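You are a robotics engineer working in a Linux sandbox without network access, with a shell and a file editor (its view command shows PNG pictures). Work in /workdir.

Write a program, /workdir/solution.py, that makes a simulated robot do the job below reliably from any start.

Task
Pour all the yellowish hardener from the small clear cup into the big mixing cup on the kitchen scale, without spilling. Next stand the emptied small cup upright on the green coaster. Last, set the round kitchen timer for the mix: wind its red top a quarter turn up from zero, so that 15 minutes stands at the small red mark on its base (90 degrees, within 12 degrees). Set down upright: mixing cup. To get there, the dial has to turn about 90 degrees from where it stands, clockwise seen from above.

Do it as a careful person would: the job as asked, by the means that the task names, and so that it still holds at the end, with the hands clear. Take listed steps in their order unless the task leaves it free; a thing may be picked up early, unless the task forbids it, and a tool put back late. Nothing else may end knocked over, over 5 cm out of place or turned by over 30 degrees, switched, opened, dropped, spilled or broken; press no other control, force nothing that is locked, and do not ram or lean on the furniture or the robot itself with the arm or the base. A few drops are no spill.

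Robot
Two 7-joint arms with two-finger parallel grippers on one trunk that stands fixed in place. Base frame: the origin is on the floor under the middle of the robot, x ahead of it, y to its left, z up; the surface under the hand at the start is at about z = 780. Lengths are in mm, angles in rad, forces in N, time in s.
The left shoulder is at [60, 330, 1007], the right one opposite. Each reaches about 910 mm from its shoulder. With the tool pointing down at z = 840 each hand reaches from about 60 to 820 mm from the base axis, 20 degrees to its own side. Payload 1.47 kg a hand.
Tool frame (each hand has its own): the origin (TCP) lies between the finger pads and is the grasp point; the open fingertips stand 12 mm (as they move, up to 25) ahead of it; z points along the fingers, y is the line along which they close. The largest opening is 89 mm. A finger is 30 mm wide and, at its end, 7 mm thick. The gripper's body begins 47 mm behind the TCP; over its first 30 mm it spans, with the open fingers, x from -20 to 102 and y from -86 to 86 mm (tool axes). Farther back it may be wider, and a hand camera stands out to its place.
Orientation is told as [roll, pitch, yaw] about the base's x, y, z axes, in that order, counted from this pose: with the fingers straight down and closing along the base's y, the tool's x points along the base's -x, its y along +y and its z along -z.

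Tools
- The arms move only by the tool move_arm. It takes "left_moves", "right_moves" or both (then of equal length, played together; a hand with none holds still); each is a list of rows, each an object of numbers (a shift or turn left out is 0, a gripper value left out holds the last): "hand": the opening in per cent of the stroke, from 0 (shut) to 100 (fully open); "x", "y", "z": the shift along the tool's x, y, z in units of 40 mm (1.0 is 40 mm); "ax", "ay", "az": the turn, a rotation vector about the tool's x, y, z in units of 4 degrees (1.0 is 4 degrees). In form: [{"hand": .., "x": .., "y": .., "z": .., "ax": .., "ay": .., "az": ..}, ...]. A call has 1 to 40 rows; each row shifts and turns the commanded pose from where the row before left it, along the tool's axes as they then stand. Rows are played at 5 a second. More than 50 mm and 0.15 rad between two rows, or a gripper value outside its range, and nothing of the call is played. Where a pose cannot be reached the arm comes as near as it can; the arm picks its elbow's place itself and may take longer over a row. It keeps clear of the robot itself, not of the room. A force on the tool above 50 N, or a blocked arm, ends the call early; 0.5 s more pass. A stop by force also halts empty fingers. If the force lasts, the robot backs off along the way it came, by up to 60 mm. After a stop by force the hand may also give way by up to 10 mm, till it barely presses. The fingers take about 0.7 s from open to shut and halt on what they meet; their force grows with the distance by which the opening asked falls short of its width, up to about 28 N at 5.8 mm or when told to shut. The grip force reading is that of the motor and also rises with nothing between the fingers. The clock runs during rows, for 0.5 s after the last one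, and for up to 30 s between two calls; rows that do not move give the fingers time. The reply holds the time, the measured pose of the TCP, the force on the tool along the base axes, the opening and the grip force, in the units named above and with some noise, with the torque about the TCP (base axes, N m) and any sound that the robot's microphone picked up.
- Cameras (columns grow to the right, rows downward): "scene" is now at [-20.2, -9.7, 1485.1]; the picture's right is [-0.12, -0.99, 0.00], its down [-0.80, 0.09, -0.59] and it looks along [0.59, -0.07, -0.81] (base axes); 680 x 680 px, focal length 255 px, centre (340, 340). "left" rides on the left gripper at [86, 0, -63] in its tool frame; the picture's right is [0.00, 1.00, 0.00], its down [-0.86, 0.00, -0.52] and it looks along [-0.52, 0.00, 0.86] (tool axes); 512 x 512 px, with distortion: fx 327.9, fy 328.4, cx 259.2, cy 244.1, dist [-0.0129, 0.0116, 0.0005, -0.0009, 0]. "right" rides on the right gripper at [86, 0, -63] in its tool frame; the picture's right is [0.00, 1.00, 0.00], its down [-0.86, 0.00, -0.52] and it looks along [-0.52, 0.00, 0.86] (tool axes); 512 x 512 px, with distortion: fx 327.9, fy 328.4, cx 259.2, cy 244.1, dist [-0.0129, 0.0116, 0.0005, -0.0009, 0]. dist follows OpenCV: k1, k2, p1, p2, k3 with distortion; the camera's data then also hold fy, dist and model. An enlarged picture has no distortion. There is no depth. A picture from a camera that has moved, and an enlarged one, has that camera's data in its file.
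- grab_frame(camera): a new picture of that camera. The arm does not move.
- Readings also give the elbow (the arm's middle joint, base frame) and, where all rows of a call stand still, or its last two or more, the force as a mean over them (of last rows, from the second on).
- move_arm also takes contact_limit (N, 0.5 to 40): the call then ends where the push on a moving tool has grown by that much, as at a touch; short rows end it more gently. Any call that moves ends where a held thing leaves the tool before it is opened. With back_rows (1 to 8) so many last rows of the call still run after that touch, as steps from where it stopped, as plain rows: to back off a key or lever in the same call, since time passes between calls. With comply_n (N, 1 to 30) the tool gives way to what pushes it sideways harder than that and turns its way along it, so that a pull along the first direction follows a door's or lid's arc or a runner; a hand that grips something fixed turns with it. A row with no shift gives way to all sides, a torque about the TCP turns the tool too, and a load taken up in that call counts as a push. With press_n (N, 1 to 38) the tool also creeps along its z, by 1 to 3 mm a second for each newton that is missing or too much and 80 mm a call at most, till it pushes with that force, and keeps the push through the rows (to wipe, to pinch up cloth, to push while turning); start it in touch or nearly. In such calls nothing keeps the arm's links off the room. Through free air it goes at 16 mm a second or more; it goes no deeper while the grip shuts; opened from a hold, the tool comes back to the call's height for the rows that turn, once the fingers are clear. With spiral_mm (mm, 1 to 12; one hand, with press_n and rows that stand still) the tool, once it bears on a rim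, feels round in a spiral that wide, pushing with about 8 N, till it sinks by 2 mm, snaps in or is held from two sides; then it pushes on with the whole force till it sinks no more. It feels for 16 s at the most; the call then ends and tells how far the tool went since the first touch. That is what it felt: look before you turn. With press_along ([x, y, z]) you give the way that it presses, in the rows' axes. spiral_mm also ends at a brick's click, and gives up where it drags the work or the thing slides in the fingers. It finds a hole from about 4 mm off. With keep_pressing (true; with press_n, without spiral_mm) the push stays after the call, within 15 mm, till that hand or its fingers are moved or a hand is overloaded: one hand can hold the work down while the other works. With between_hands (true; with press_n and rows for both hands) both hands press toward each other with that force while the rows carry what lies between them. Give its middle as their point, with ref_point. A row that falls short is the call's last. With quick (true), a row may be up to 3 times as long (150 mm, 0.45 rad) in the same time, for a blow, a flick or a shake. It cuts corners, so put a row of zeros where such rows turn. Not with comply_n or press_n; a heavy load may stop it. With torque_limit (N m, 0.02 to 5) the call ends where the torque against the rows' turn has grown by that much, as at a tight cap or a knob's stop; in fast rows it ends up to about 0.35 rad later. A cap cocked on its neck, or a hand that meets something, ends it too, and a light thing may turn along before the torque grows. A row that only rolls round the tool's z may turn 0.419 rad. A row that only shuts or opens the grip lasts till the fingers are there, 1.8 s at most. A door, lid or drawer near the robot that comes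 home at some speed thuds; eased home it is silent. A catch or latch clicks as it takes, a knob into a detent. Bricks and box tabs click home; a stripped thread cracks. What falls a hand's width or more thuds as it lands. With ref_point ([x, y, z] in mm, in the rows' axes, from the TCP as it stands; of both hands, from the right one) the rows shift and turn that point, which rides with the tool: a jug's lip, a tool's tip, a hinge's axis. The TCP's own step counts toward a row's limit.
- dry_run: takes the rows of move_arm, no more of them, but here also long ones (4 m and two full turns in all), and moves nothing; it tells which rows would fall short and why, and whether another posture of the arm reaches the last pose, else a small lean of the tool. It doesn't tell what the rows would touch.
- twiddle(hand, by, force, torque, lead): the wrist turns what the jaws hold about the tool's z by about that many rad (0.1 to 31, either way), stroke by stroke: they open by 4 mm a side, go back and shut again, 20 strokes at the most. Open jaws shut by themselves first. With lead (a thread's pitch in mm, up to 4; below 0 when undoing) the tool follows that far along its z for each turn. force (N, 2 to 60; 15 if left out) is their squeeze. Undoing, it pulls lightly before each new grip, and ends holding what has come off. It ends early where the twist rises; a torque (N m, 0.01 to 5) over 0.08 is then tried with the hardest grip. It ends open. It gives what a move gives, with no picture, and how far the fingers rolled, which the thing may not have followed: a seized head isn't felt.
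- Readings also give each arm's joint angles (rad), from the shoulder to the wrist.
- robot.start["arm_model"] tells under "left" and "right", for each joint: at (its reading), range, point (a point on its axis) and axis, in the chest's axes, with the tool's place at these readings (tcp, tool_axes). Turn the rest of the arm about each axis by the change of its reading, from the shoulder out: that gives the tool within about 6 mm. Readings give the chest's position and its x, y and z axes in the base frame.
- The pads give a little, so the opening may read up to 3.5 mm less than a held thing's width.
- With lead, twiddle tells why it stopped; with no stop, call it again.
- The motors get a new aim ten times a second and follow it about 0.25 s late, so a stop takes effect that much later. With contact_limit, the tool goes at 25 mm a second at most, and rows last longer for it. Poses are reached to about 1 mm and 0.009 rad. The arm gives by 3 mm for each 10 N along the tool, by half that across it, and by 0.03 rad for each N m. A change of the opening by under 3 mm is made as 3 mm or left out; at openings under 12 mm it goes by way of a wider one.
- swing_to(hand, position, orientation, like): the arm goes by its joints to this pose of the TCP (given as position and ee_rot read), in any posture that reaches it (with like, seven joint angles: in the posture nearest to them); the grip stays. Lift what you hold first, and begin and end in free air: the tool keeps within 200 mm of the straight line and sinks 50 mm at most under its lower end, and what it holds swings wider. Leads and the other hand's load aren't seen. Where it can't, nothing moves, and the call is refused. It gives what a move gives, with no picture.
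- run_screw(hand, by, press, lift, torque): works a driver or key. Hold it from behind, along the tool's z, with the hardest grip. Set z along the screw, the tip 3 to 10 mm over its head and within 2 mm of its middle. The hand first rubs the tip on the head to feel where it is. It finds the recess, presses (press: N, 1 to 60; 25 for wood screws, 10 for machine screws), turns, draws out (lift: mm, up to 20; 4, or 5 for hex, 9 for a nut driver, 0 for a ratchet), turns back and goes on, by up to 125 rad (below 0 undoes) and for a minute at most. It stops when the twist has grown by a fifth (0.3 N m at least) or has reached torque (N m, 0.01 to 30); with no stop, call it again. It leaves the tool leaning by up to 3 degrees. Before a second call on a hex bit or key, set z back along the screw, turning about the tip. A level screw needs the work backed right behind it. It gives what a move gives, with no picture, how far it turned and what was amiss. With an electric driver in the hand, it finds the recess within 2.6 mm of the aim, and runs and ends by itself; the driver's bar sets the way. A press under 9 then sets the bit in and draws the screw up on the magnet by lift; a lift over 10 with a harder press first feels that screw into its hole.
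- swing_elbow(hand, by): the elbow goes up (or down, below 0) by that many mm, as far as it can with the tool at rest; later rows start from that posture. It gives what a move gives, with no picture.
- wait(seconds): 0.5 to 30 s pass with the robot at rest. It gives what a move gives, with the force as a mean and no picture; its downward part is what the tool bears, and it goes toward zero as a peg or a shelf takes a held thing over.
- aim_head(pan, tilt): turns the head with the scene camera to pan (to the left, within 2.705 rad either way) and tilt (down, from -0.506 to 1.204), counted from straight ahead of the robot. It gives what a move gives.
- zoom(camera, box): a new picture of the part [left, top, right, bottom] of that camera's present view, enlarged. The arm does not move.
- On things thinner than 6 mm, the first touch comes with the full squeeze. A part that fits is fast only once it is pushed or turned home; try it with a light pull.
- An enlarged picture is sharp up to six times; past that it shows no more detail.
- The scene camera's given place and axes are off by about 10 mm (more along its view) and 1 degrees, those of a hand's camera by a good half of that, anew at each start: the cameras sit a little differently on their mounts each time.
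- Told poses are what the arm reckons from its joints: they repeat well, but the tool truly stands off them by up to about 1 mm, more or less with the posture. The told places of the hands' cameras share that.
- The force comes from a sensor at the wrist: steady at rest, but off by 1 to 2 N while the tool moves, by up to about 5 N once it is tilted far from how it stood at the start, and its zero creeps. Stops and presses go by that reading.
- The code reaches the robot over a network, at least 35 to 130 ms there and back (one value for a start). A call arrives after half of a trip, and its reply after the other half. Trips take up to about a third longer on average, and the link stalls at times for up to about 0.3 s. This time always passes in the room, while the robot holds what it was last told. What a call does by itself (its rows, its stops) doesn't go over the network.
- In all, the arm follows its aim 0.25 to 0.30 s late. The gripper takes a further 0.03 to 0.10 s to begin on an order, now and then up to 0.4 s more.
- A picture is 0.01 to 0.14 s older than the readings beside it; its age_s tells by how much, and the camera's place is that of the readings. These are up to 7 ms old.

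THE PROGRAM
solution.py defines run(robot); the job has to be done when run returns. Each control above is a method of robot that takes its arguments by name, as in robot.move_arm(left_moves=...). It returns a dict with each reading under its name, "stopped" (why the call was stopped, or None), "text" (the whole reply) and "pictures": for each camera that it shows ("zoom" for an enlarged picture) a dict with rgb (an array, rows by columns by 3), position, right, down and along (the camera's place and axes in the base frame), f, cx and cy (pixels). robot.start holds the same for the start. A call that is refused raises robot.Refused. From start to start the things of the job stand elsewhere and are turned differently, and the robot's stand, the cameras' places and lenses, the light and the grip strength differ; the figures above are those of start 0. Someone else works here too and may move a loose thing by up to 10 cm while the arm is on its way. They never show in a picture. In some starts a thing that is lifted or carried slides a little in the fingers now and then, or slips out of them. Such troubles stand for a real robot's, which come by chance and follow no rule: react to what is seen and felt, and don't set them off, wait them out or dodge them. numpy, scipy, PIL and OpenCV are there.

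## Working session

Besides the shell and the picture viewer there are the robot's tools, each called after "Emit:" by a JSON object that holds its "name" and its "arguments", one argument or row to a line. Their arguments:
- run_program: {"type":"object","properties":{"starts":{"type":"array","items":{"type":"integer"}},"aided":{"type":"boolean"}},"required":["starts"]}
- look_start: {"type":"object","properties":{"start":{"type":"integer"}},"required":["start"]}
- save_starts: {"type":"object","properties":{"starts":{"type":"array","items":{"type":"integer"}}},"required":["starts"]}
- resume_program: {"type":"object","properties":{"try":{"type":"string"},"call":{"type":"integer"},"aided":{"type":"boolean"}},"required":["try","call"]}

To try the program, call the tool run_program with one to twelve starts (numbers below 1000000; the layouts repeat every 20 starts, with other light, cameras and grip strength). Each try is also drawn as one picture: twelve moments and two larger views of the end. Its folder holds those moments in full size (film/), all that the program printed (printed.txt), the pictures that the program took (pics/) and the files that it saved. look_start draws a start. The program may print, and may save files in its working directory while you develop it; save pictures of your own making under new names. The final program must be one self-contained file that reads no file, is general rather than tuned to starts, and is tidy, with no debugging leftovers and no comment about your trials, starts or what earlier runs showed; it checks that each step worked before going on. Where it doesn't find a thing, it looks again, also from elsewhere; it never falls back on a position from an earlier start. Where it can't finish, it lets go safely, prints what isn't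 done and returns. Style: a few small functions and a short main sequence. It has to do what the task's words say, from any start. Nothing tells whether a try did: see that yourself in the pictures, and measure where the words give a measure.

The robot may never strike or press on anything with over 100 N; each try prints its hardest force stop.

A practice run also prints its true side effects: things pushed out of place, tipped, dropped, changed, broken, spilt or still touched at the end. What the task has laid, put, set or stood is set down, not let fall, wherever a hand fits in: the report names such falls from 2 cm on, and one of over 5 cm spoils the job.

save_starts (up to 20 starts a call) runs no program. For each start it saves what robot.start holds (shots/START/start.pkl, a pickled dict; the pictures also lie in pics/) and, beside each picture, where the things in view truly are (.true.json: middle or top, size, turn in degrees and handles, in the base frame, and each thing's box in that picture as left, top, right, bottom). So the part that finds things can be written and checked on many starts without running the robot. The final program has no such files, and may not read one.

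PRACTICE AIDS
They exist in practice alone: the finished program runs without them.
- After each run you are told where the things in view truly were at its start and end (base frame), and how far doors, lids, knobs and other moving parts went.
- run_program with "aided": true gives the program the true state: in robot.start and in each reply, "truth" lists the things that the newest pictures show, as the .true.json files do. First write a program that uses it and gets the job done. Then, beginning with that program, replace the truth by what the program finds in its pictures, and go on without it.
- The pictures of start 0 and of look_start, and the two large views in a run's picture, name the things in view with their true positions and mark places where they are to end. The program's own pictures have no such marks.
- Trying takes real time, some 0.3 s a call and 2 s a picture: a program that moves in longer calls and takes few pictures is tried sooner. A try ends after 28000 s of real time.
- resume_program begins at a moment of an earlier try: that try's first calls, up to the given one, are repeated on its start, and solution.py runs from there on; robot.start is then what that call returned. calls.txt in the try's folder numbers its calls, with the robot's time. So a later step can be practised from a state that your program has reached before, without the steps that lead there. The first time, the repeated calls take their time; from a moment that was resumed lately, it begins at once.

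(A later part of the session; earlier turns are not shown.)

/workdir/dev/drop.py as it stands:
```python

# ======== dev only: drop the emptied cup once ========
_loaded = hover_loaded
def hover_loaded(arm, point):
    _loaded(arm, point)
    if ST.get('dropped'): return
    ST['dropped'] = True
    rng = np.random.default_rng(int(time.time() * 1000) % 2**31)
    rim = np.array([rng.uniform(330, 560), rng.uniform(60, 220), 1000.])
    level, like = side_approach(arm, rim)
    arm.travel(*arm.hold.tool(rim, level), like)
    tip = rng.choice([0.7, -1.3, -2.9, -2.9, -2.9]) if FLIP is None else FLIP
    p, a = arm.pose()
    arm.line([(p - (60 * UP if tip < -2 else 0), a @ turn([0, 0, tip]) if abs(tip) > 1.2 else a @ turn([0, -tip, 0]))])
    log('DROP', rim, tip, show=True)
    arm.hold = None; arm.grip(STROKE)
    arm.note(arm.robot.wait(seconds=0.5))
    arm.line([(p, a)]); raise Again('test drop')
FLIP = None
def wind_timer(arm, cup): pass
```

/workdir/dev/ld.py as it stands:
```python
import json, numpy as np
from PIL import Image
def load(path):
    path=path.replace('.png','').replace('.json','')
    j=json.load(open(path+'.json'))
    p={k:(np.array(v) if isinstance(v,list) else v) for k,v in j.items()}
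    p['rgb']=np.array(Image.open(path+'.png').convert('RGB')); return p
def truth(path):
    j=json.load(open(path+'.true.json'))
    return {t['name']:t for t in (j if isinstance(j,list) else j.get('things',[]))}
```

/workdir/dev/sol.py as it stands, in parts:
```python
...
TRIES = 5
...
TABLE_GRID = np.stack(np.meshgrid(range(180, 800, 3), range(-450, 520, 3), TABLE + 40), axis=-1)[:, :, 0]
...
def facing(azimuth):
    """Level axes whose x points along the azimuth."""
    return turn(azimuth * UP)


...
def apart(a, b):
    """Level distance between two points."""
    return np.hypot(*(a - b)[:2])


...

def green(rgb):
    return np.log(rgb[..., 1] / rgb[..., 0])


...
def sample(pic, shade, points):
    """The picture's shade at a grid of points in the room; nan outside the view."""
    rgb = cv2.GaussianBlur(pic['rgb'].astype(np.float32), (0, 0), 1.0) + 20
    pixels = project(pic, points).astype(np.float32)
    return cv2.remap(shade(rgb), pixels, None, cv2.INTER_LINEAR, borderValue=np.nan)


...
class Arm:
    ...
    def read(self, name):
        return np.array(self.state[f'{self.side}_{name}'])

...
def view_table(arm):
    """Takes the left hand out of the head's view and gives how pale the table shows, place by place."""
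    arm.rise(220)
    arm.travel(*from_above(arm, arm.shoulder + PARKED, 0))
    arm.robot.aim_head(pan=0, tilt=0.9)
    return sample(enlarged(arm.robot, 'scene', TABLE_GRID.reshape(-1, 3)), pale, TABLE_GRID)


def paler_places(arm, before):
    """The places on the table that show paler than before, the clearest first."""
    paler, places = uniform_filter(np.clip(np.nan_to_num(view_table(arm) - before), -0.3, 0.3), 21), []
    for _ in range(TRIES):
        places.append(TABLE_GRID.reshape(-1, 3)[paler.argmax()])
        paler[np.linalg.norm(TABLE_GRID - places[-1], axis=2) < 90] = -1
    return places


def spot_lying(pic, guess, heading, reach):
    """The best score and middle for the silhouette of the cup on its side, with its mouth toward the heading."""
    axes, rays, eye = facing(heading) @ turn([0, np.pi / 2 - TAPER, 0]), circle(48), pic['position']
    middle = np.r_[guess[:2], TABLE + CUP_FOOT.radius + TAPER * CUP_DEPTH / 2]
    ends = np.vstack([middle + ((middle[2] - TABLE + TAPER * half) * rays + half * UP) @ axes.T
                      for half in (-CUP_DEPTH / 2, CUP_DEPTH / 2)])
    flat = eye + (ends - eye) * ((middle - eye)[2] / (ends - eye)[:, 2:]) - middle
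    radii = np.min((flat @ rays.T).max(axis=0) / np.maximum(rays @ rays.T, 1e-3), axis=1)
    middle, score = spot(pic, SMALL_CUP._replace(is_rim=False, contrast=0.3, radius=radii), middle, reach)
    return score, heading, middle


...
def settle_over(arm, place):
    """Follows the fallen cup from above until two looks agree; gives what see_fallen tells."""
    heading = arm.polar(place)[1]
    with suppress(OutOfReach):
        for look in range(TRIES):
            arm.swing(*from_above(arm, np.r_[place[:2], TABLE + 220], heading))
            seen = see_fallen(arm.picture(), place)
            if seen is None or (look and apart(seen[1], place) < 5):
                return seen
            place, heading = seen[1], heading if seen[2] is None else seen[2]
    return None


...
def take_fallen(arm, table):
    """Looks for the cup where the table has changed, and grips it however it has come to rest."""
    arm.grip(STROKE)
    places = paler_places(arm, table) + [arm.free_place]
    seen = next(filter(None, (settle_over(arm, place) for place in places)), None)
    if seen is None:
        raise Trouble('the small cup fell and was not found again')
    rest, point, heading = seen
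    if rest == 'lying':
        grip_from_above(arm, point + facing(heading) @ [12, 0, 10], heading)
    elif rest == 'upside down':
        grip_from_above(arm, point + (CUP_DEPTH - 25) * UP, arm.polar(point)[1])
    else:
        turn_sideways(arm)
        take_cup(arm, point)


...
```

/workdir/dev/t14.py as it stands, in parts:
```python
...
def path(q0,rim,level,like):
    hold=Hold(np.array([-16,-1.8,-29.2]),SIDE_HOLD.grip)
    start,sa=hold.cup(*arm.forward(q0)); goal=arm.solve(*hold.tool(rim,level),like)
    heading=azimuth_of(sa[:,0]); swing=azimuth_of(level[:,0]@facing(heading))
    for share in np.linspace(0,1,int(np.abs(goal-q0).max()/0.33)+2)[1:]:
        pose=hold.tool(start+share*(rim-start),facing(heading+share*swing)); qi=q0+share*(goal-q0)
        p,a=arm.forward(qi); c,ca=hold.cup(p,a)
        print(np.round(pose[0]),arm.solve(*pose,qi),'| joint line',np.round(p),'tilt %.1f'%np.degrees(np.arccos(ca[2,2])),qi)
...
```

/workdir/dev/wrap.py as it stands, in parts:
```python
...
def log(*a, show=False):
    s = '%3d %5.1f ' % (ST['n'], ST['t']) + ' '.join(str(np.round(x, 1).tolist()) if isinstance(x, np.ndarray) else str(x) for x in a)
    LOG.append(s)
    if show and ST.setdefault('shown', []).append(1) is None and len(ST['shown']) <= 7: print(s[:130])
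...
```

View /tmp/m.png

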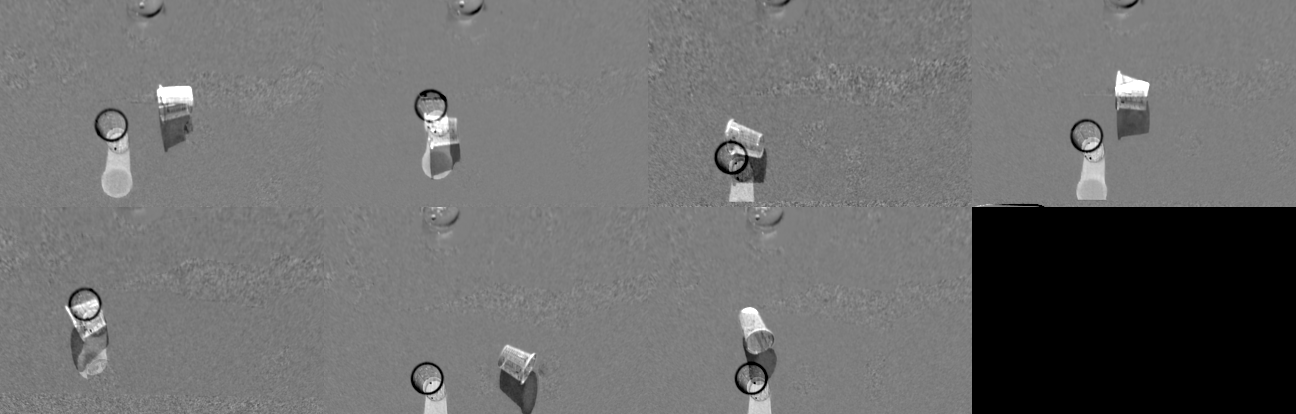

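```bash
cd /workdir && cat > dev/t27.py <<'E'
import glob,pickle,numpy as np,cv2,sys,os
sys.path.insert(0,'/workdir/dev')
from sol import *
from ld import load
def whitish(rgb): return np.log(rgb.min(axis=2)/rgb.max(axis=2))
ims=[]
for d in sorted(glob.glob('/workdir/runs/02[023]_*')):
    L=open(d+'/log.txt').read().split('\n') if os.path.exists(d+'/log.txt') else []
    zs=[f for f in sorted(glob.glob(d+'/pics/*_zoom.json'))]
    zs=[(int(os.path.basename(f)[:3]),load(f)) for f in zs]; zs=[(n,p) for n,p in zs if p['position'][2]>1400]
    heads={int(l.split()[0]) for l in L if ' HEAD ' in l}
    zs=[(n,p) for n,p in zs if n not in heads]
    if len(zs)<2: continue
    a=sample(zs[0][1],whitish,TABLE_GRID)
    for n,p in zs[1:]:
        dd=np.nan_to_num(sample(p,whitish,TABLE_GRID)-a); paler=uniform_filter(np.clip(dd,-0.1,0.3),21); o=[]
        for _ in range(3):
            q=TABLE_GRID.reshape(-1,3)[paler.argmax()]; o.append((int(q[0]),int(q[1]),round(float(paler.max()),2))); paler[np.linalg.norm(TABLE_GRID-q,axis=2)<90]=-1
        t=[l.split('true')[1] for l in L if 'FALLEN' in l and int(l.split()[0])>n][:1]
        print(d[14:],n,t,o)
E
python3 dev/t27.py
```

```text
020_start13 19 [' [850.0, 138.0, 843.0] 87'] [(180, -153, 0.02), (180, -243, 0.02), (180, 279, 0.02)]
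020_start13 55 [' [850.0, 138.0, 843.0] 87'] [(495, 387, 0.3), (498, 297, 0.19), (519, 474, 0.12)]
020_start13 100 [] [(273, 225, 0.09), (201, 279, 0.01), (180, -225, 0.01)]
020_start14 19 [' [795.0, 134.0, 857.0] 76'] [(717, -84, 0.02), (702, -210, 0.01), (606, 516, 0.01)]
020_start14 56 [' [795.0, 134.0, 857.0] 76'] [(492, 411, 0.22), (495, 321, 0.2), (780, -159, 0.05)]
020_start14 101 [] [(183, 159, 0.07), (639, 132, 0.02), (486, -183, 0.01)]
020_start18 19 [' [799.0, 189.0, 840.0] 85'] [(687, -141, 0.02), (777, -228, 0.01), (732, -384, 0.01)]
020_start18 55 [' [799.0, 189.0, 840.0] 85'] [(486, 423, 0.21), (495, 333, 0.06), (798, -96, 0.05)]
020_start18 101 [' [799.0, 189.0, 840.0] 85'] [(288, 300, 0.07), (198, 306, 0.03), (570, -252, 0.01)]
020_start18 158 [] [(288, 297, 0.07), (201, 321, 0.03), (537, -165, 0.01)]
020_start5 19 [' [778.0, 78.0, 865.0] 1'] [(759, -225, 0.03), (663, -195, 0.01), (513, -30, 0.01)]
020_start5 55 [' [778.0, 78.0, 865.0] 1'] [(606, 327, 0.29), (528, 201, 0.26), (591, 456, 0.21)]
020_start5 99 [] [(315, 180, 0.04), (624, 105, 0.01), (237, 135, 0.01)]
020_start7 19 [' [790.0, 121.0, 864.0] 2'] [(192, 69, 0.02), (798, -168, 0.02), (639, 405, 0.02)]
020_start7 55 [' [790.0, 121.0, 864.0] 2'] [(798, -162, 0.06), (540, 24, 0.04), (540, -66, 0.03)]
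020_start7 102 [] [(645, 129, 0.01), (645, 516, 0.01), (552, 519, 0.01)]
020_start8 19 [' [860.0, 155.0, 865.0] 0'] [(693, 423, 0.02), (183, 183, 0.02), (180, -126, 0.02)]
020_start8 55 [' [860.0, 155.0, 865.0] 0'] [(609, 198, 0.3), (528, 276, 0.3), (504, 189, 0.29)]
020_start8 99 [] [(318, 81, 0.05), (228, 87, 0.02), (201, 342, 0.02)]
022_start13 19 [' [422.0, 70.0, 815.0] 85'] [(180, -150, 0.02), (180, -60, 0.02), (180, 246, 0.02)]
022_start13 128 [' [422.0, 70.0, 815.0] 85'] [(495, 276, 0.3), (495, 366, 0.3), (585, 258, 0.21)]
022_start13 223 [' [493.0, 200.0, 815.0] 85'] [(399, 87, 0.29), (273, 225, 0.09), (486, 63, 0.07)]
022_start13 279 [] [(474, 210, 0.27), (552, 255, 0.13), (273, 225, 0.09)]
022_start13 307 [] [(180, 441, 0.3), (225, 519, 0.29), (693, 381, 0.25)]
022_start14 19 [' [493.0, 1.0, 830.0] 171'] [(789, -159, 0.01), (666, 117, 0.01), (720, -96, 0.01)]
022_start14 130 [' [493.0, 1.0, 830.0] 171'] [(543, 246, 0.3), (540, 153, 0.26), (582, 369, 0.22)]
022_start14 151 [' [493.0, 1.0, 830.0] 171'] [(798, 381, 0.3), (651, 387, 0.17), (759, 264, 0.16)]
022_start14 215 [] [(450, -18, 0.24), (540, 12, 0.12), (183, 159, 0.07)]
022_start14 235 [] [(441, -18, 0.23), (537, 0, 0.1), (207, 159, 0.07)]
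022_start14 288 [] [(549, 243, 0.3), (180, 393, 0.3), (243, 459, 0.3)]
022_start17 18 [] [(786, -231, 0.02), (615, 315, 0.01), (186, 417, 0.01)]
022_start17 130 [] [(540, 186, 0.28), (486, 258, 0.23), (483, 348, 0.21)]
022_start17 265 [] [(435, 246, 0.3), (480, 324, 0.3), (180, 363, 0.3)]
022_start5 19 [' [235.0, 195.0, 834.0] 0'] [(768, -204, 0.02), (657, 384, 0.01), (684, -237, 0.01)]
022_start5 115 [' [235.0, 195.0, 834.0] 0'] [(525, 201, 0.29), (588, 324, 0.24), (603, 456, 0.19)]
022_start5 198 [' [235.0, 195.0, 834.0] 0'] [(462, 297, 0.3), (180, 426, 0.3), (234, 498, 0.3)]
022_start5 205 [' [235.0, 195.0, 834.0] 0'] [(180, 405, 0.3), (396, 447, 0.3), (243, 471, 0.3)]
022_start5 211 [' [235.0, 195.0, 834.0] 0'] [(180, 429, 0.3), (414, 477, 0.3), (231, 504, 0.3)]
022_start5 240 [] [(195, 207, 0.24), (267, 261, 0.15), (279, 171, 0.06)]
022_start5 278 [] [(345, 357, 0.3), (180, 429, 0.3), (399, 429, 0.3)]
022_start7 19 [] [(642, 402, 0.01), (492, 105, 0.01), (690, -204, 0.01)]
022_start7 128 [] [(558, 246, 0.29), (489, 309, 0.26), (549, 156, 0.25)]
022_start7 267 [] [(444, 264, 0.3), (486, 345, 0.3), (180, 369, 0.3)]
022_start8 19 [' [410.0, 60.0, 815.0] 85'] [(693, 423, 0.02), (183, 183, 0.02), (180, -126, 0.02)]
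022_start8 116 [' [410.0, 60.0, 815.0] 85'] [(495, 255, 0.3), (528, 339, 0.3), (585, 240, 0.28)]
022_start8 257 [' [366.0, -83.0, 815.0] 85'] [(414, 33, 0.17), (273, 87, 0.04), (501, 9, 0.02)]
022_start8 282 [] [(180, 351, 0.3), (225, 429, 0.3), (180, 507, 0.3)]
022_start8 307 [] [(375, -78, 0.28), (429, -150, 0.09), (318, 78, 0.05)]
022_start8 335 [] [(180, 351, 0.3), (231, 426, 0.3), (180, 501, 0.3)]
023_start1 19 [' [488.0, -4.0, 815.0] 85'] [(714, -219, 0.03), (588, -357, 0.01), (612, 408, 0.01)]
023_start1 55 [' [488.0, -4.0, 815.0] 85'] [(495, 321, 0.25), (483, 411, 0.23), (606, 321, 0.2)]
023_start1 83 [' [488.0, -4.0, 815.0] 85'] [(180, 372, 0.3), (252, 426, 0.3), (180, 480, 0.3)]
023_start1 121 [] [(483, -18, 0.26), (300, 162, 0.07), (528, 60, 0.06)]
023_start1 150 [] [(180, 375, 0.3), (225, 453, 0.3), (798, 345, 0.3)]
023_start10 19 [' [399.0, 155.0, 815.0] 85'] [(798, -186, 0.01), (708, -207, 0.01), (663, 69, 0.01)]
023_start10 54 [' [399.0, 155.0, 815.0] 85'] [(627, 348, 0.3), (561, 204, 0.24), (489, 282, 0.24)]
023_start10 81 [' [399.0, 155.0, 815.0] 85'] [(180, 381, 0.3), (252, 435, 0.3), (180, 489, 0.3)]
023_start10 114 [] [(393, 147, 0.19), (348, 225, 0.04), (252, 177, 0.01)]
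023_start10 145 [] [(180, 381, 0.3), (225, 459, 0.3), (798, 351, 0.29)]
023_start15 19 [' [356.0, 222.0, 815.0] 85'] [(549, -222, 0.02), (180, 99, 0.02), (561, 18, 0.01)]
023_start15 54 [' [356.0, 222.0, 815.0] 85'] [(477, 423, 0.17), (561, -15, 0.04), (765, -96, 0.03)]
023_start15 84 [' [356.0, 222.0, 815.0] 85'] [(180, 369, 0.3), (252, 426, 0.3), (180, 480, 0.3)]
023_start15 115 [] [(369, 207, 0.28), (423, 279, 0.13), (219, 237, 0.06)]
023_start15 146 [] [(180, 363, 0.3), (231, 438, 0.3), (180, 513, 0.3)]
023_start19 18 [' [494.0, 53.0, 815.0] 85'] [(699, 324, 0.02), (612, -360, 0.02), (720, -381, 0.01)]
023_start19 53 [' [494.0, 53.0, 815.0] 85'] [(498, 291, 0.3), (498, 381, 0.3), (492, 201, 0.19)]
023_start19 81 [' [494.0, 53.0, 815.0] 85'] [(219, 369, 0.3), (291, 423, 0.3), (219, 477, 0.3)]
023_start19 112 [] [(501, 54, 0.28), (588, 78, 0.07), (276, 153, 0.06)]
023_start19 141 [] [(219, 387, 0.3), (264, 465, 0.3), (651, 282, 0.29)]
023_start3 19 [' [453.0, 273.0, 815.0] 85'] [(180, 270, 0.02), (192, -84, 0.01), (180, -243, 0.01)]
023_start3 54 [' [453.0, 273.0, 815.0] 85'] [(537, 378, 0.3), (654, 471, 0.23), (537, 288, 0.22)]
023_start3 82 [' [453.0, 273.0, 815.0] 85'] [(180, 348, 0.3), (258, 396, 0.3), (321, 462, 0.3)]
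023_start3 116 [] [(474, 294, 0.11), (396, 249, 0.05), (186, 381, 0.02)]
023_start3 145 [] [(180, 351, 0.3), (231, 426, 0.3), (264, 510, 0.3)]
023_start6 19 [' [343.0, -50.0, 816.0] 85'] [(798, -144, 0.02), (525, -12, 0.01), (522, -159, 0.01)]
023_start6 55 [' [343.0, -50.0, 816.0] 85'] [(480, 423, 0.07), (798, -144, 0.05), (525, -12, 0.04)]
023_start6 85 [' [343.0, -50.0, 816.0] 85'] [(180, 384, 0.3), (246, 447, 0.3), (180, 510, 0.3)]
023_start6 118 [' [438.0, 210.0, 815.0] 85'] [(336, -54, 0.3), (180, 186, 0.03), (369, -138, 0.02)]
023_start6 148 [] [(435, 204, 0.29), (357, 159, 0.05), (180, 186, 0.03)]
023_start6 179 [] [(180, 390, 0.3), (225, 468, 0.3), (612, 273, 0.3)]
```

```bash
cd /workdir/dev && python3 - <<'E'
s=open('sol.py').read()
def rep(a,b,cnt=1):
    global s
    assert s.count(a)==cnt,(a,s.count(a))
    s=s.replace(a,b)
def between(a,b,new):
    global s
    i=s.index(a); j=s.index(b,i); s=s[:i]+new+s[j:]
rep("def green(rgb):","def whitish(rgb):\n    return np.log(rgb.min(axis=2) / rgb.max(axis=2))\n\n\ndef green(rgb):")
rep("gives how pale the table shows","gives how whitish the table shows")
rep("TABLE_GRID.reshape(-1, 3)), pale, TABLE_GRID)","TABLE_GRID.reshape(-1, 3)), whitish, TABLE_GRID)")
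between("def paler_places","def spot_lying",'''def whiter_places(arm, before):
    """The places on the table that show whiter than before, the clearest first."""
    whiter, places = uniform_filter(np.clip(np.nan_to_num(view_table(arm) - before), -0.1, 0.3), 21), []
    while whiter.max() > 0.06 and len(places) < TRIES:
        places.append(TABLE_GRID.reshape(-1, 3)[whiter.argmax()])
        whiter[np.linalg.norm(TABLE_GRID - places[-1], axis=2) < 90] = 0
    return places


''')
rep("paler_places(arm, table)","whiter_places(arm, table)")
rep("""            if seen is None or (look and apart(seen[1], place) < 5):
                return seen
""","""            if seen is None or seen[1][0] < TABLE_GRID[..., 0].min():
                break
            if look and apart(seen[1], place) < 5:
                return seen
""")
open('sol.py','w').write(s)
E
sed -i 's/rng.choice(\[0.7, -1.3, -2.9, -2.9, -2.9\])/rng.choice([0.7, -1.3])/' drop.py
cat > flip.py <<'E'
_above = grip_from_above
def grip_from_above(arm, point, heading):
    if not ST.get('flipped'):
        ST['flipped'] = True; point, heading = point - facing(heading) @ [22, 0, 3], heading + np.pi
    _above(arm, point, heading)
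E
cat sol.py wrap.py drop.py flip.py > ../solution.py
```

```text
(no output)
```

Emit:
{"name": "run_program", "arguments": {
  "starts": [2,11,12,16],
  "aided": true
}}

```text
start 2: the program ran to its end; ended at 320 s after 234 calls; force stops 0; side effects: none; picture: runs/024_start2/film.png
truly, at the start (base frame, mm): small mixing cup middle [224.0, 263.0, 825.0], turned -83.0 degrees; mixing cup middle [799.0, 135.0, 882.0], turned 75.0 degrees; resin coaster middle [331.0, 113.0, 784.0], turned 107.0 degrees; dial middle [427.0, -5.0, 828.0], turned to 0.0 degrees (shut 0.0, open 355.0); kitchen timer middle [427.0, -5.0, 797.0], turned 96.0 degrees
truly, at the end (base frame, mm): small mixing cup middle [332.0, 115.0, 834.0], turned 119.0 degrees; mixing cup middle [799.0, 135.0, 882.0], turned 75.0 degrees; resin coaster middle [331.0, 113.0, 784.0], turned 107.0 degrees; dial middle [427.0, -5.0, 828.0], turned to 0.0 degrees (shut 0.0, open 355.0); masking tape middle [640.0, 530.0, 796.0], turned -90.0 degrees; funnel middle [650.0, 390.0, 846.0], turned 110.0 degrees
truly, parts that move: dial turns from 0 (shut) to 355 (open) degrees: 0 at the start, 0 to 0 on the way, 0 at the end; power key slides from 0 (shut) to 2 (open) mm: -0 at the start, -0 to -0 on the way, -0 at the end; tare key slides from 0 (shut) to 2 (open) mm: -0 at the start, -0 to -0 on the way, -0 at the end
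 82 109.9 DROP [490.4, 127.2, 1000.0] 0.7
Once more: test drop.
102 132.4 FALLEN [489.0, 231.0, 820.0] lying [501.0, 274.0, 815.3] 83 0.99 true [503.0, 272.0, 815.0] 85
122 168.1 SEE small cup 15 None score 0.33 err None 0.2s
126 172.0 SEE small cup 15 None score 0.28 err None 0.2s
149 202.6 FALLEN [255.0, 273.0, 820.0] upside down [223.2, 273.3, 782.9] None 0.00 true [225.0, 271.0, 825.0] 180
157 215.4 STOP stopped in row 2 (left hand): the held thing left th
171 231.2 SEE small cup 15 None score 0.36 err None 0.2s
The cup was lowered all the way without a felt touch.
slides 0

start 11: the program ran to its end; ended at 327 s after 233 calls; force stops 0; side effects: none; picture: runs/024_start11/film.png
truly, at the start (base frame, mm): small mixing cup middle [277.0, 240.0, 825.0], turned -134.0 degrees; mixing cup middle [799.0, 135.0, 882.0], turned 75.0 degrees; resin coaster middle [331.0, 9.0, 784.0], turned -143.0 degrees; dial middle [304.0, -245.0, 828.0], turned to 0.0 degrees (shut 0.0, open 355.0); kitchen timer middle [304.0, -245.0, 797.0], turned -123.0 degrees
truly, at the end (base frame, mm): small mixing cup middle [330.0, 10.0, 834.0], turned -18.0 degrees; mixing cup middle [799.0, 135.0, 882.0], turned 75.0 degrees; resin coaster middle [331.0, 9.0, 784.0], turned -143.0 degrees; dial middle [304.0, -245.0, 828.0], turned to 0.0 degrees (shut 0.0, open 355.0); masking tape middle [640.0, 530.0, 796.0], turned -90.0 degrees; funnel middle [650.0, 390.0, 846.0], turned 110.0 degrees; kitchen timer middle [304.0, -245.0, 797.0], turned -123.0 degrees
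truly, parts that move: dial turns from 0 (shut) to 355 (open) degrees: 0 at the start, 0 to 0 on the way, 0 at the end; power key slides from 0 (shut) to 2 (open) mm: -0 at the start, -0 to -0 on the way, -0 at the end; tare key slides from 0 (shut) to 2 (open) mm: -0 at the start, -0 to -0 on the way, -0 at the end
 81 110.7 DROP [354.0, 166.3, 1000.0] 0.7
Once more: test drop.
102 135.8 FALLEN [375.0, 315.0, 820.0] lying [376.0, 333.0, 815.3] 80 0.99 true [377.0, 331.0, 815.0] 85
122 171.0 SEE small cup 15 None score 0.36 err None 0.2s
126 174.9 SEE small cup 15 None score 0.23 err None 0.2s
149 206.3 FALLEN [309.0, 255.0, 820.0] upside down [274.7, 256.1, 782.6] None 0.00 true [275.0, 254.0, 825.0] 180
156 219.1 STOP stopped in row 2 (left hand): the held thing left th
170 236.5 SEE small cup 15 None score 0.35 err None 0.2s
The cup was lowered all the way without a felt touch.
slides 0

start 12: the program ran to its end; ended at 307 s after 224 calls; force stops 0; side effects: none; picture: runs/024_start12/film.png
truly, at the start (base frame, mm): small mixing cup middle [497.0, 18.0, 825.0], turned 122.0 degrees; mixing cup middle [849.0, 135.0, 882.0], turned 75.0 degrees; resin coaster middle [348.0, 23.0, 784.0], turned -144.0 degrees; dial middle [332.0, -226.0, 828.0], turned to 0.0 degrees (shut 0.0, open 355.0); kitchen timer middle [332.0, -226.0, 797.0], turned -50.0 degrees
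truly, at the end (base frame, mm): small mixing cup middle [349.0, 24.0, 834.0], turned -66.0 degrees; mixing cup middle [849.0, 135.0, 882.0], turned 75.0 degrees; resin coaster middle [348.0, 23.0, 784.0], turned -144.0 degrees; dial middle [332.0, -226.0, 828.0], turned to 0.0 degrees (shut 0.0, open 355.0); kitchen timer middle [332.0, -226.0, 797.0], turned -50.0 degrees; masking tape middle [690.0, 530.0, 796.0], turned -90.0 degrees; funnel middle [700.0, 390.0, 846.0], turned 110.0 degrees
truly, parts that move: dial turns from 0 (shut) to 355 (open) degrees: 0 at the start, 0 to 0 on the way, 0 at the end; power key slides from 0 (shut) to 2 (open) mm: -0 at the start, -0 to -0 on the way, -0 at the end; tare key slides from 0 (shut) to 2 (open) mm: -0 at the start, -0 to -0 on the way, -0 at the end
 79 105.9 DROP [406.9, 120.3, 1000.0] 0.7
Once more: test drop.
 99 127.3 FALLEN [513.0, 237.0, 820.0] lying [520.0, 225.0, 815.3] 57 1.00 true [521.0, 227.0, 815.0] 85
119 161.2 SEE small cup 15 None score 0.28 err None 0.2s
122 164.5 SEE small cup 15 None score 0.39 err None 0.2s
143 193.0 FALLEN [540.0, 45.0, 820.0] upside down [491.1, 26.3, 782.5] None 0.00 true [492.0, 27.0, 825.0] 180
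150 206.5 STOP stopped in row 2 (left hand): the held thing left th
164 224.1 SEE small cup 15 None score 0.32 err None 0.2s
The cup was lowered all the way without a felt touch.
slides 0

start 16: the program ran to its end; ended at 307 s after 229 calls; force stops 0; side effects: none; picture: runs/024_start16/film.png
truly, at the start (base frame, mm): small mixing cup middle [359.0, 275.0, 825.0], turned -66.0 degrees; mixing cup middle [799.0, 185.0, 882.0], turned 75.0 degrees; resin coaster middle [367.0, 13.0, 784.0], turned -166.0 degrees; dial middle [322.0, -120.0, 828.0], turned to 0.0 degrees (shut 0.0, open 355.0)
truly, at the end (base frame, mm): small mixing cup middle [368.0, 14.0, 834.0], turned 26.0 degrees; mixing cup middle [799.0, 185.0, 882.0], turned 75.0 degrees; resin coaster middle [367.0, 13.0, 784.0], turned -166.0 degrees; dial middle [322.0, -120.0, 828.0], turned to 0.0 degrees (shut 0.0, open 355.0); funnel middle [650.0, 440.0, 846.0], turned 110.0 degrees; masking tape middle [640.0, 580.0, 796.0], turned -90.0 degrees
truly, parts that move: dial turns from 0 (shut) to 355 (open) degrees: 0 at the start, 0 to 0 on the way, 0 at the end; power key slides from 0 (shut) to 2 (open) mm: -0 at the start, -0 to -0 on the way, -0 at the end; tare key slides from 0 (shut) to 2 (open) mm: -0 at the start, -0 to -0 on the way, -0 at the end
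 80 101.9 DROP [399.5, 128.2, 1000.0] 0.7
Once more: test drop.
100 123.8 FALLEN [453.0, 207.0, 820.0] lying [449.0, 228.0, 815.3] 57 0.97 true [450.0, 229.0, 815.0] 85
121 159.5 SEE small cup 15 None score 0.37 err None 0.2s
124 163.1 SEE small cup 15 None score 0.31 err None 0.2s
146 192.6 FALLEN [396.0, 288.0, 820.0] upside down [351.7, 287.1, 782.7] None 0.00 true [354.0, 288.0, 825.0] 180
168 221.9 SEE small cup 15 None score 0.30 err None 0.2s
171 224.9 SEE small cup 15 None score 0.26 err None 0.2s
slides 0
```

```bash
cd /workdir && wc -l dev/sol.py && sed -n 1,420p dev/sol.py
```

```text
843 dev/sol.py
"""Pour the hardener into the mixing cup, stand the small cup on the coaster, wind the timer.

Every thing of the job shows as a level circle of known size: a pale rim or a coloured disc.
The head camera gives a first guess, a hand camera the exact place. Lengths in mm, angles in rad.
"""
from collections import namedtuple
from contextlib import suppress

import cv2
import numpy as np
from scipy.ndimage import median_filter, uniform_filter, uniform_filter1d
from scipy.optimize import least_squares
from scipy.spatial.transform import Rotation

TABLE = 780.0
TRIES = 5
UP = np.array([0.0, 0.0, 1.0])
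LEVEL = np.eye(3)
DOWN = np.diag([-1.0, 1.0, -1.0])       # tool axes at roll, pitch and yaw 0
CAMERA = np.array([86.0, 0.0, -63.0])   # hand camera's place and view, in tool axes
SIGHT = np.array([-0.517, 0.0, 0.856])
PARKED = np.array([290.0, 0.0, 200.0])  # from its shoulder, where a hand is out of the way
HIGH_UP = np.array([340.0, -130.0, 100.0])  # from the left shoulder, where that arm changes its posture
TABLE_GRID = np.stack(np.meshgrid(range(180, 800, 3), range(-450, 520, 3), TABLE + 40), axis=-1)[:, :, 0]
STROKE = 88.9
PINCH = 6.0                             # N; squeezed much harder, the light cone jumps out once it slides
CUP_DIP = np.radians(30)                # the fingers point this far below level on the cup
POUR_POSTURE = np.array([-0.2, 0.62, 0.6, 1.45, -1.45, 0.38, 1.25])
POUR_PATH = [(0, 125), (20, 115), (40, 95), (50, 80), (60, 70), (70, 62), (90, 58), (105, 58), (120, 62)]
WIND = 90                               # degrees that the timer is to show
RUN_DOWN = 2.5                          # degrees that it runs down while it is read


class Trouble(Exception):
    """A step cannot be finished."""


class Again(Trouble):
    """The cup has to be taken anew."""


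class OutOfReach(Trouble):
    """The arm cannot get to a pose."""


# ---------------------------------------------------------------- geometry

def turn(vector):
    return Rotation.from_rotvec(vector).as_matrix()


def facing(azimuth):
    """Level axes whose x points along the azimuth."""
    return turn(azimuth * UP)


def azimuth_of(vector):
    return np.arctan2(vector[1], vector[0])


def dipped(dip):
    """Tool axes with the fingers along x, lowered by dip, and the camera on top."""
    return turn([0, dip - np.pi / 2, 0]) @ np.diag([1.0, -1.0, -1.0])


def circle(count):
    angles = np.linspace(0, 2 * np.pi, count, endpoint=False)
    return np.column_stack([np.cos(angles), np.sin(angles), np.zeros(count)])


def apart(a, b):
    """Level distance between two points."""
    return np.hypot(*(a - b)[:2])


# ---------------------------------------------------------------- seeing

def pale(rgb):
    return np.log(rgb.min(axis=2))


def whitish(rgb):
    return np.log(rgb.min(axis=2) / rgb.max(axis=2))


def green(rgb):
    return np.log(rgb[..., 1] / rgb[..., 0])


def red(rgb):
    return -green(rgb)


def yellowish(rgb):
    return np.log(rgb[..., 1] ** 2 / (rgb[..., 0] * rgb[..., 2]))


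Thing = namedtuple('Thing', 'name shade contrast is_rim radius height area dome', defaults=[None, None])
SMALL_CUP = Thing('small cup', pale, 0.12, True, 42.0, 89.5, [(190, -200), (600, 480)])
BIG_CUP = Thing('mixing cup', pale, 0.12, True, 74.0, 184.0, [(640, -100), (940, 380)])
COASTER = Thing('coaster', green, 0.35, False, 48.0, 9.0, [(190, -230), (600, 480)])
TIMER = Thing('timer', red, 0.6, False, 31.0, 54.0, [(190, -560), (620, 140)],
              dome=[(31.0, -5.0), (30.0, -1.0), (28.2, 3.0), (23.2, 7.0)])
CUP_FOOT = Thing('foot of the small cup', pale, 0.12, True, 30.0, 1.5)
CUP_DEPTH = SMALL_CUP.height - CUP_FOOT.height
TAPER = 0.12                            # the slope of the small cup's wall
GAP = 4.0                               # an outline is compared with what lies this far to each side


def project(pic, points):
    offset = points - pic['position']
    depth = np.maximum(offset @ pic['along'], 1)
    x, y = offset @ pic['right'] / depth, offset @ pic['down'] / depth
    k1, k2, p1, p2, k3 = pic.get('dist', [0] * 5)
    r2 = x * x + y * y
    gain = 1 + r2 * (k1 + r2 * (k2 + r2 * k3)) + 2 * (p1 * y + p2 * x)
    return np.stack([pic['cx'] + pic['f'] * (x * gain + p2 * r2),
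                     pic['cy'] + pic.get('fy', pic['f']) * (y * gain + p1 * r2)], axis=-1)


def sample(pic, shade, points):
    """The picture's shade at a grid of points in the room; nan outside the view."""
    rgb = cv2.GaussianBlur(pic['rgb'].astype(np.float32), (0, 0), 1.0) + 20
    pixels = project(pic, points).astype(np.float32)
    return cv2.remap(shade(rgb), pixels, None, cv2.INTER_LINEAR, borderValue=np.nan)


def enlarged(robot, camera, points):
    """An enlarged picture of the part of the view that holds the points."""
    pic = robot.grab_frame(camera=camera)['pictures'][camera]
    pixels, size = project(pic, points), len(pic['rgb'])
    side = min(np.ptp(pixels, axis=0).max(), size)
    corner = np.clip((pixels.min(axis=0) + pixels.max(axis=0) - side) / 2, 0, size - side)
    return robot.zoom(camera=camera, box=[int(v) for v in (*corner, *(corner + side))])['pictures']['zoom']


def outline(thing, inner, on, outer):
    """How clearly three shades across a line show the thing's outline; 1 is clear."""
    strength = on - np.maximum(inner, outer) if thing.is_rim else inner - outer
    return np.nan_to_num(strength) / thing.contrast


def spot(pic, thing, middle, reach, axes=LEVEL):
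    """The best place for the thing's circle in a plane, and how much of the part in view shows there."""
    nx, ny = np.broadcast_to(reach, 2).astype(int)
    pad = int(np.max(thing.radius) + GAP + 1)
    grid = np.mgrid[-nx - pad:nx + pad + 1, -ny - pad:ny + pad + 1].transpose(1, 2, 0)
    plane, rays, score, in_view = sample(pic, thing.shade, middle + grid @ axes[:, :2].T), circle(48), 0, 0
    for ray, radius in zip(rays, np.broadcast_to(thing.radius, len(rays))):
        corners = np.rint(pad + np.outer(radius + GAP * np.array([-1, 0, 1]), ray[:2])).astype(int)
        shades = [plane[i:i + 2 * nx + 1, j:j + 2 * ny + 1] for i, j in corners]
        score += np.clip(outline(thing, *shades), -0.3, 1)
        in_view += np.isfinite(shades[2])
    score /= np.maximum(in_view, 0.6 * len(rays))
    i, j = np.unravel_index(score.argmax(), score.shape)
    return middle + axes @ [i - nx, j - ny, 0], score.max()


def fit(pic, thing, centre, axes):
    """Moves the thing's circle onto its outline in the picture."""
    eye, radii, rays = pic['position'], thing.radius + np.linspace(-4, 4, 33), circle(72) @ axes.T

    gap = GAP if thing.is_rim else GAP / 3

    def beyond(middle, radius, sights):
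        hits = eye + sights * ((middle - eye) @ axes[:, 2] / (sights @ axes[:, 2]))[:, None]
        return np.linalg.norm(hits - middle, axis=1) - radius

    def misses(middle, sights, start):
        circles = [beyond(middle + rise * UP, radius, sights) for radius, rise in thing.dome or [(thing.radius, 0)]]
        return np.r_[np.min(circles, axis=0), (middle - start) / 60]

    for _ in range(3):
        strength = outline(thing, *[sample(pic, thing.shade, centre + (radii + side)[:, None, None] * rays)
                                    for side in (-gap, 0, gap)])
        clear = strength.max(axis=0) > 0.5
        weight = np.maximum(strength - strength.max(axis=0) / 2, 0)[:, clear]
        sights = centre + (radii @ weight / weight.sum(axis=0))[:, None] * rays[clear] - eye
        centre = least_squares(misses, centre, args=(sights, centre), loss='cauchy', f_scale=0.5).x
    return centre


def see(pic, thing, guess, reach, depth=30, axes=LEVEL, enough=0.55):
    """The centre of the thing's circle within reach and depth of the guess, or None."""
    steps = int(np.ceil(depth * thing.radius / (2 * np.linalg.norm(guess - pic['position']))))
    places = [spot(pic, thing, guess + shift * axes[:, 2], reach, axes)
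              for shift in np.linspace(-depth, depth, 2 * steps + 1)]
    centre, score = max(places, key=lambda place: place[1])
    return fit(pic, thing, centre, axes) if score > enough else None


# ---------------------------------------------------------------- moving

class Hold(namedtuple('Hold', 'offset grip')):
    """The tool's place and axes, told from the middle of the cup's rim in the cup's axes."""

    def tool(self, rim, axes):
        return rim + axes @ self.offset, axes @ self.grip

    def cup(self, position, tool_axes):
        axes = tool_axes @ self.grip.T
        return position - axes @ self.offset, axes


SIDE_HOLD = Hold(np.array([-9.5, 0.0, -32.0]), dipped(CUP_DIP))


class Arm:
    """One arm with its gripper and camera."""

    def __init__(self, robot, side):
        self.robot, self.side, self.state = robot, side, robot.start
        self.model = {key: np.array(value) for key, value in robot.start['arm_model'][side].items()}
        self.chest = np.array(robot.start['chest position'])
        self.shoulder = self.chest + self.model['point'][0]
        self.mount = np.zeros(6)        # shift and turn of the camera from its told place
        self.opening = STROKE           # the opening last asked for
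        self.hold = None
        self.free_place = None          # where the cup first stood

    def read(self, name):
        return np.array(self.state[f'{self.side}_{name}'])

    def pose(self):
        return self.read('position'), Rotation.from_euler('xyz', self.read('ee_rot')).as_matrix() @ DOWN

    def polar(self, point):
        return apart(point, self.shoulder), azimuth_of(point - self.shoulder)

    def forward(self, joints):
        axes, origin = LEVEL, self.chest
        for step, point in zip(turn(self.model['axis'] * (joints - self.model['at'])[:, None]), self.model['point']):
            axes, origin = axes @ step, origin + axes @ (point - step @ point)
        return origin + axes @ self.model['tcp'], axes @ self.model['tool_axes'].T

    def solve(self, position, axes, like, pull=0.01):
        """The joint angles for a pose that lie nearest to `like`; a stronger pull toward it lets the pose give."""
        def misses(joints):
            reached, reached_axes = self.forward(joints)
            twist = Rotation.from_matrix(reached_axes @ axes.T).as_rotvec()
            return np.r_[(reached - position) / 300, twist, pull * (joints - like)]

        low, high = (self.model['range'] + [0.03, -0.03]).T
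        best = least_squares(misses, np.clip(like, low, high), bounds=(low, high))
        if np.linalg.norm(best.fun[:6]) > pull:
            raise OutOfReach(f'the {self.side} hand cannot reach {position.round()}')
        return best.x

    def note(self, reply, may_touch=False):
        """Takes in a reply; raises if the cup is gone or the move was stopped unasked."""
        self.state = reply
        if self.hold and self.read('grasp_force') < PINCH / 2 and not self.pinch_cup():
            raise Again('the cup slipped out of the fingers')
        if reply['stopped'] and not may_touch:
            raise (Again if 'left the tool' in reply['stopped'] else Trouble)(reply['stopped'])
        return bool(reply['stopped'])

    def play(self, rows, **options):
        """Plays rows; tells whether they ended at a touch."""
        for first in range(0, len(rows), 40):
            reply = self.robot.move_arm(**{f'{self.side}_moves': rows[first:first + 40]}, **options)
            if self.note(reply, 'contact_limit' in options):
                return True
        return False

    def line(self, poses, step=25, twist=0.08, **options):
        """Moves through poses on straight lines, by at most step and twist a row."""
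        (position, axes), rows = self.pose(), []
        for goal, goal_axes in poses:
            shift, spin = goal - position, Rotation.from_matrix(axes.T @ goal_axes).as_rotvec()
            count = int(max(np.linalg.norm(shift) / step, np.linalg.norm(spin) / twist)) + 1
            for done in range(count):
                move = shift @ axes @ turn(spin * done / count) / 40
                values = np.r_[move, np.degrees(spin) / 4] / count
                rows.append(dict(zip(('x', 'y', 'z', 'ax', 'ay', 'az'), values.tolist())))
            position, axes = goal, goal_axes
        return self.play(rows, **options)

    def shift(self, *offsets, **options):
        position, axes = self.pose()
        return self.line([(position + offset, axes) for offset in offsets], **options)

    def rise(self, height):
        """Goes straight up to at least this height over the table."""
        missing = TABLE + height - self.read('position')[2]
        if missing > 10:
            self.shift(missing * UP)

    def swing(self, position, axes, like):
        """Goes by the joints to a pose, in the posture nearest to `like`."""
        angles = Rotation.from_matrix(axes @ DOWN).as_euler('xyz')
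        joints = self.solve(position, axes, like)
        try:
            self.note(self.robot.swing_to(hand=self.side, position=position.tolist(),
                                          orientation=angles.tolist(), like=joints.tolist()))
        except self.robot.Refused as why:
            raise OutOfReach(str(why)) from why

    def travel(self, goal, goal_axes, like, straight=False):
        """Goes to a pose in short swings that lead the arm into the posture `like`, if asked on a straight line."""
        joints, (position, axes) = self.read('joint angles'), self.pose()
        way, spin = self.solve(goal, goal_axes, like) - joints, Rotation.from_matrix(axes.T @ goal_axes).as_rotvec()
        for share in np.linspace(0, 1, int(np.abs(way).max() / 0.3) + 2)[1:]:
            pose, plain = (position + share * (goal - position), axes @ turn(share * spin)), joints + share * way
            for step in (self.solve(*pose, plain, pull=0.5), plain) if straight else (plain,):
                with suppress(OutOfReach):
                    self.swing(*self.forward(step), step)
                    break
            else:
                self.line([self.forward(plain)], step=20, twist=0.06)

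    def grip(self, opening):
        self.opening = opening
        rows = [{'hand': 100 * opening / STROKE}, {}]
        self.note(self.robot.move_arm(**{f'{self.side}_moves': rows}), may_touch=True)

    def pinch_cup(self):
        """Closes in small steps while the pinch is too weak; tells whether the cup is between the fingers."""
        hold, self.hold = self.hold or SIDE_HOLD, None
        while self.read('grasp_force') < PINCH:
            if self.opening < 50:
                return False
            self.grip(min(self.opening - 3.3, 76))
        self.hold = hold
        return True

    def picture(self, around=None):
        """A picture, enlarged around a point if one is given, with the camera's true place in it."""
        if around is None:
            pic = self.robot.grab_frame(camera=self.side)['pictures'][self.side]
        else:
            pic = enlarged(self.robot, self.side, around + 60 * circle(8))
        told = np.column_stack([pic['right'], pic['down'], pic['along']])
        right, down, along = (told @ turn(self.mount[3:])).T
        return dict(pic, position=pic['position'] + told @ self.mount[:3], right=right, down=down, along=along)


# ---------------------------------------------------------------- finding

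def guesses(robot, thing, hint):
    """Places where the thing may be: a hint, as the head sees it from three sides, then a grid over its area."""
    if hint is not None:
        yield hint
    low, high = np.array(thing.area, float)
    z = TABLE + thing.height
    corners = np.array([[x, y, z] for x in (low[0] - 50, high[0] + 50) for y in (low[1] - 50, high[1] + 50)])
    for pan in (0, 0.4, -0.4):
        robot.aim_head(pan=pan, tilt=0.9)
        centre, score = spot(enlarged(robot, 'scene', corners), thing, corners.mean(axis=0), (high - low) / 2)
        if score > 0.2:
            yield centre
    for x in np.arange(low[0] + 100, high[0], 200):
        for y in np.arange(low[1] + 100, high[1], 200):
            yield np.array([x, y, z])


def find(arm, thing, hover, hint=None):
    """Takes the hand's camera to one guess after another until it sees the thing."""
    for guess in guesses(arm.robot, thing, hint):
        try:
            hover(arm, guess)
        except OutOfReach:
            continue
        centre = see(arm.picture(), thing, guess, 130)
        if centre is not None:
            return centre
    raise Trouble(f'the {thing.name} was not found')


def survey(arm, thing, guess, poses):
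    """Looks at the thing from several poses, which tells both its place and how the camera sits.

    Gives the centre and the views, or None where the views disagree, as when the thing was moved."""
    views, before, arm.mount = [], arm.mount, np.zeros(6)
    for pose in poses:
        try:
            arm.swing(*pose)
        except OutOfReach:
            continue
        pic = arm.picture(around=guess)
        centre = see(pic, thing, guess, 30)
        if centre is None:
            break
        views.append((pic, centre))
    else:
        def misses(x):
            errors = [x[:6] / [5, 5, 12, 0.01, 0.01, 0.01], [(x[8] - guess[2]) / 3]]
            for pic, centre in views:
                told = np.column_stack([pic['right'], pic['down'], pic['along']])
                seen = x[:3] + turn(x[3:6]) @ ((centre - pic['position']) @ told)
                errors.append((pic['position'] + told @ seen - x[6:]) / 0.6)
            return np.concatenate(errors)

        best = least_squares(misses, np.r_[np.zeros(6), guess], x_scale='jac')
        if len(views) >= 3 and np.abs(best.fun[7:]).max() < 4:
            arm.mount = best.x[:6]
            return best.x[6:], views
    arm.mount = before
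    return None


# ---------------------------------------------------------------- the small cup

def side_approach(arm, point):
    """The level axes and the posture in which the left hand comes at a point on the table from the side."""
    distance, radial = arm.polar(point)
    postures = np.array([[-1.4, 0.5, 0.1, 2.66, -2.64, -1.04, 0.0], [-1.3, 0.58, 0.3, 2.5, -2.35, -1.0, 0.2],
                         [-1.1, 0.65, 0.45, 2.35, -1.8, -0.85, 0.25], [-0.7, 0.75, 0.4, 2.08, -1.1, -0.65, 0.2]])
    like = np.array([np.interp(distance, [130, 250, 420, 620], joint) for joint in postures.T])
    like[0] -= radial
    return facing(radial - np.radians(np.interp(distance, [200, 620], [75, 28]))), like


def cup_view(arm, point, distance, dip=1.03, around=0.0):
    """Pose and posture with the point in the middle of the left camera's view, by default from straight above."""
    level, like = side_approach(arm, point)
    axes = facing(around) @ level @ dipped(dip)
    return point - axes @ (CAMERA + distance * SIGHT), axes, like
```

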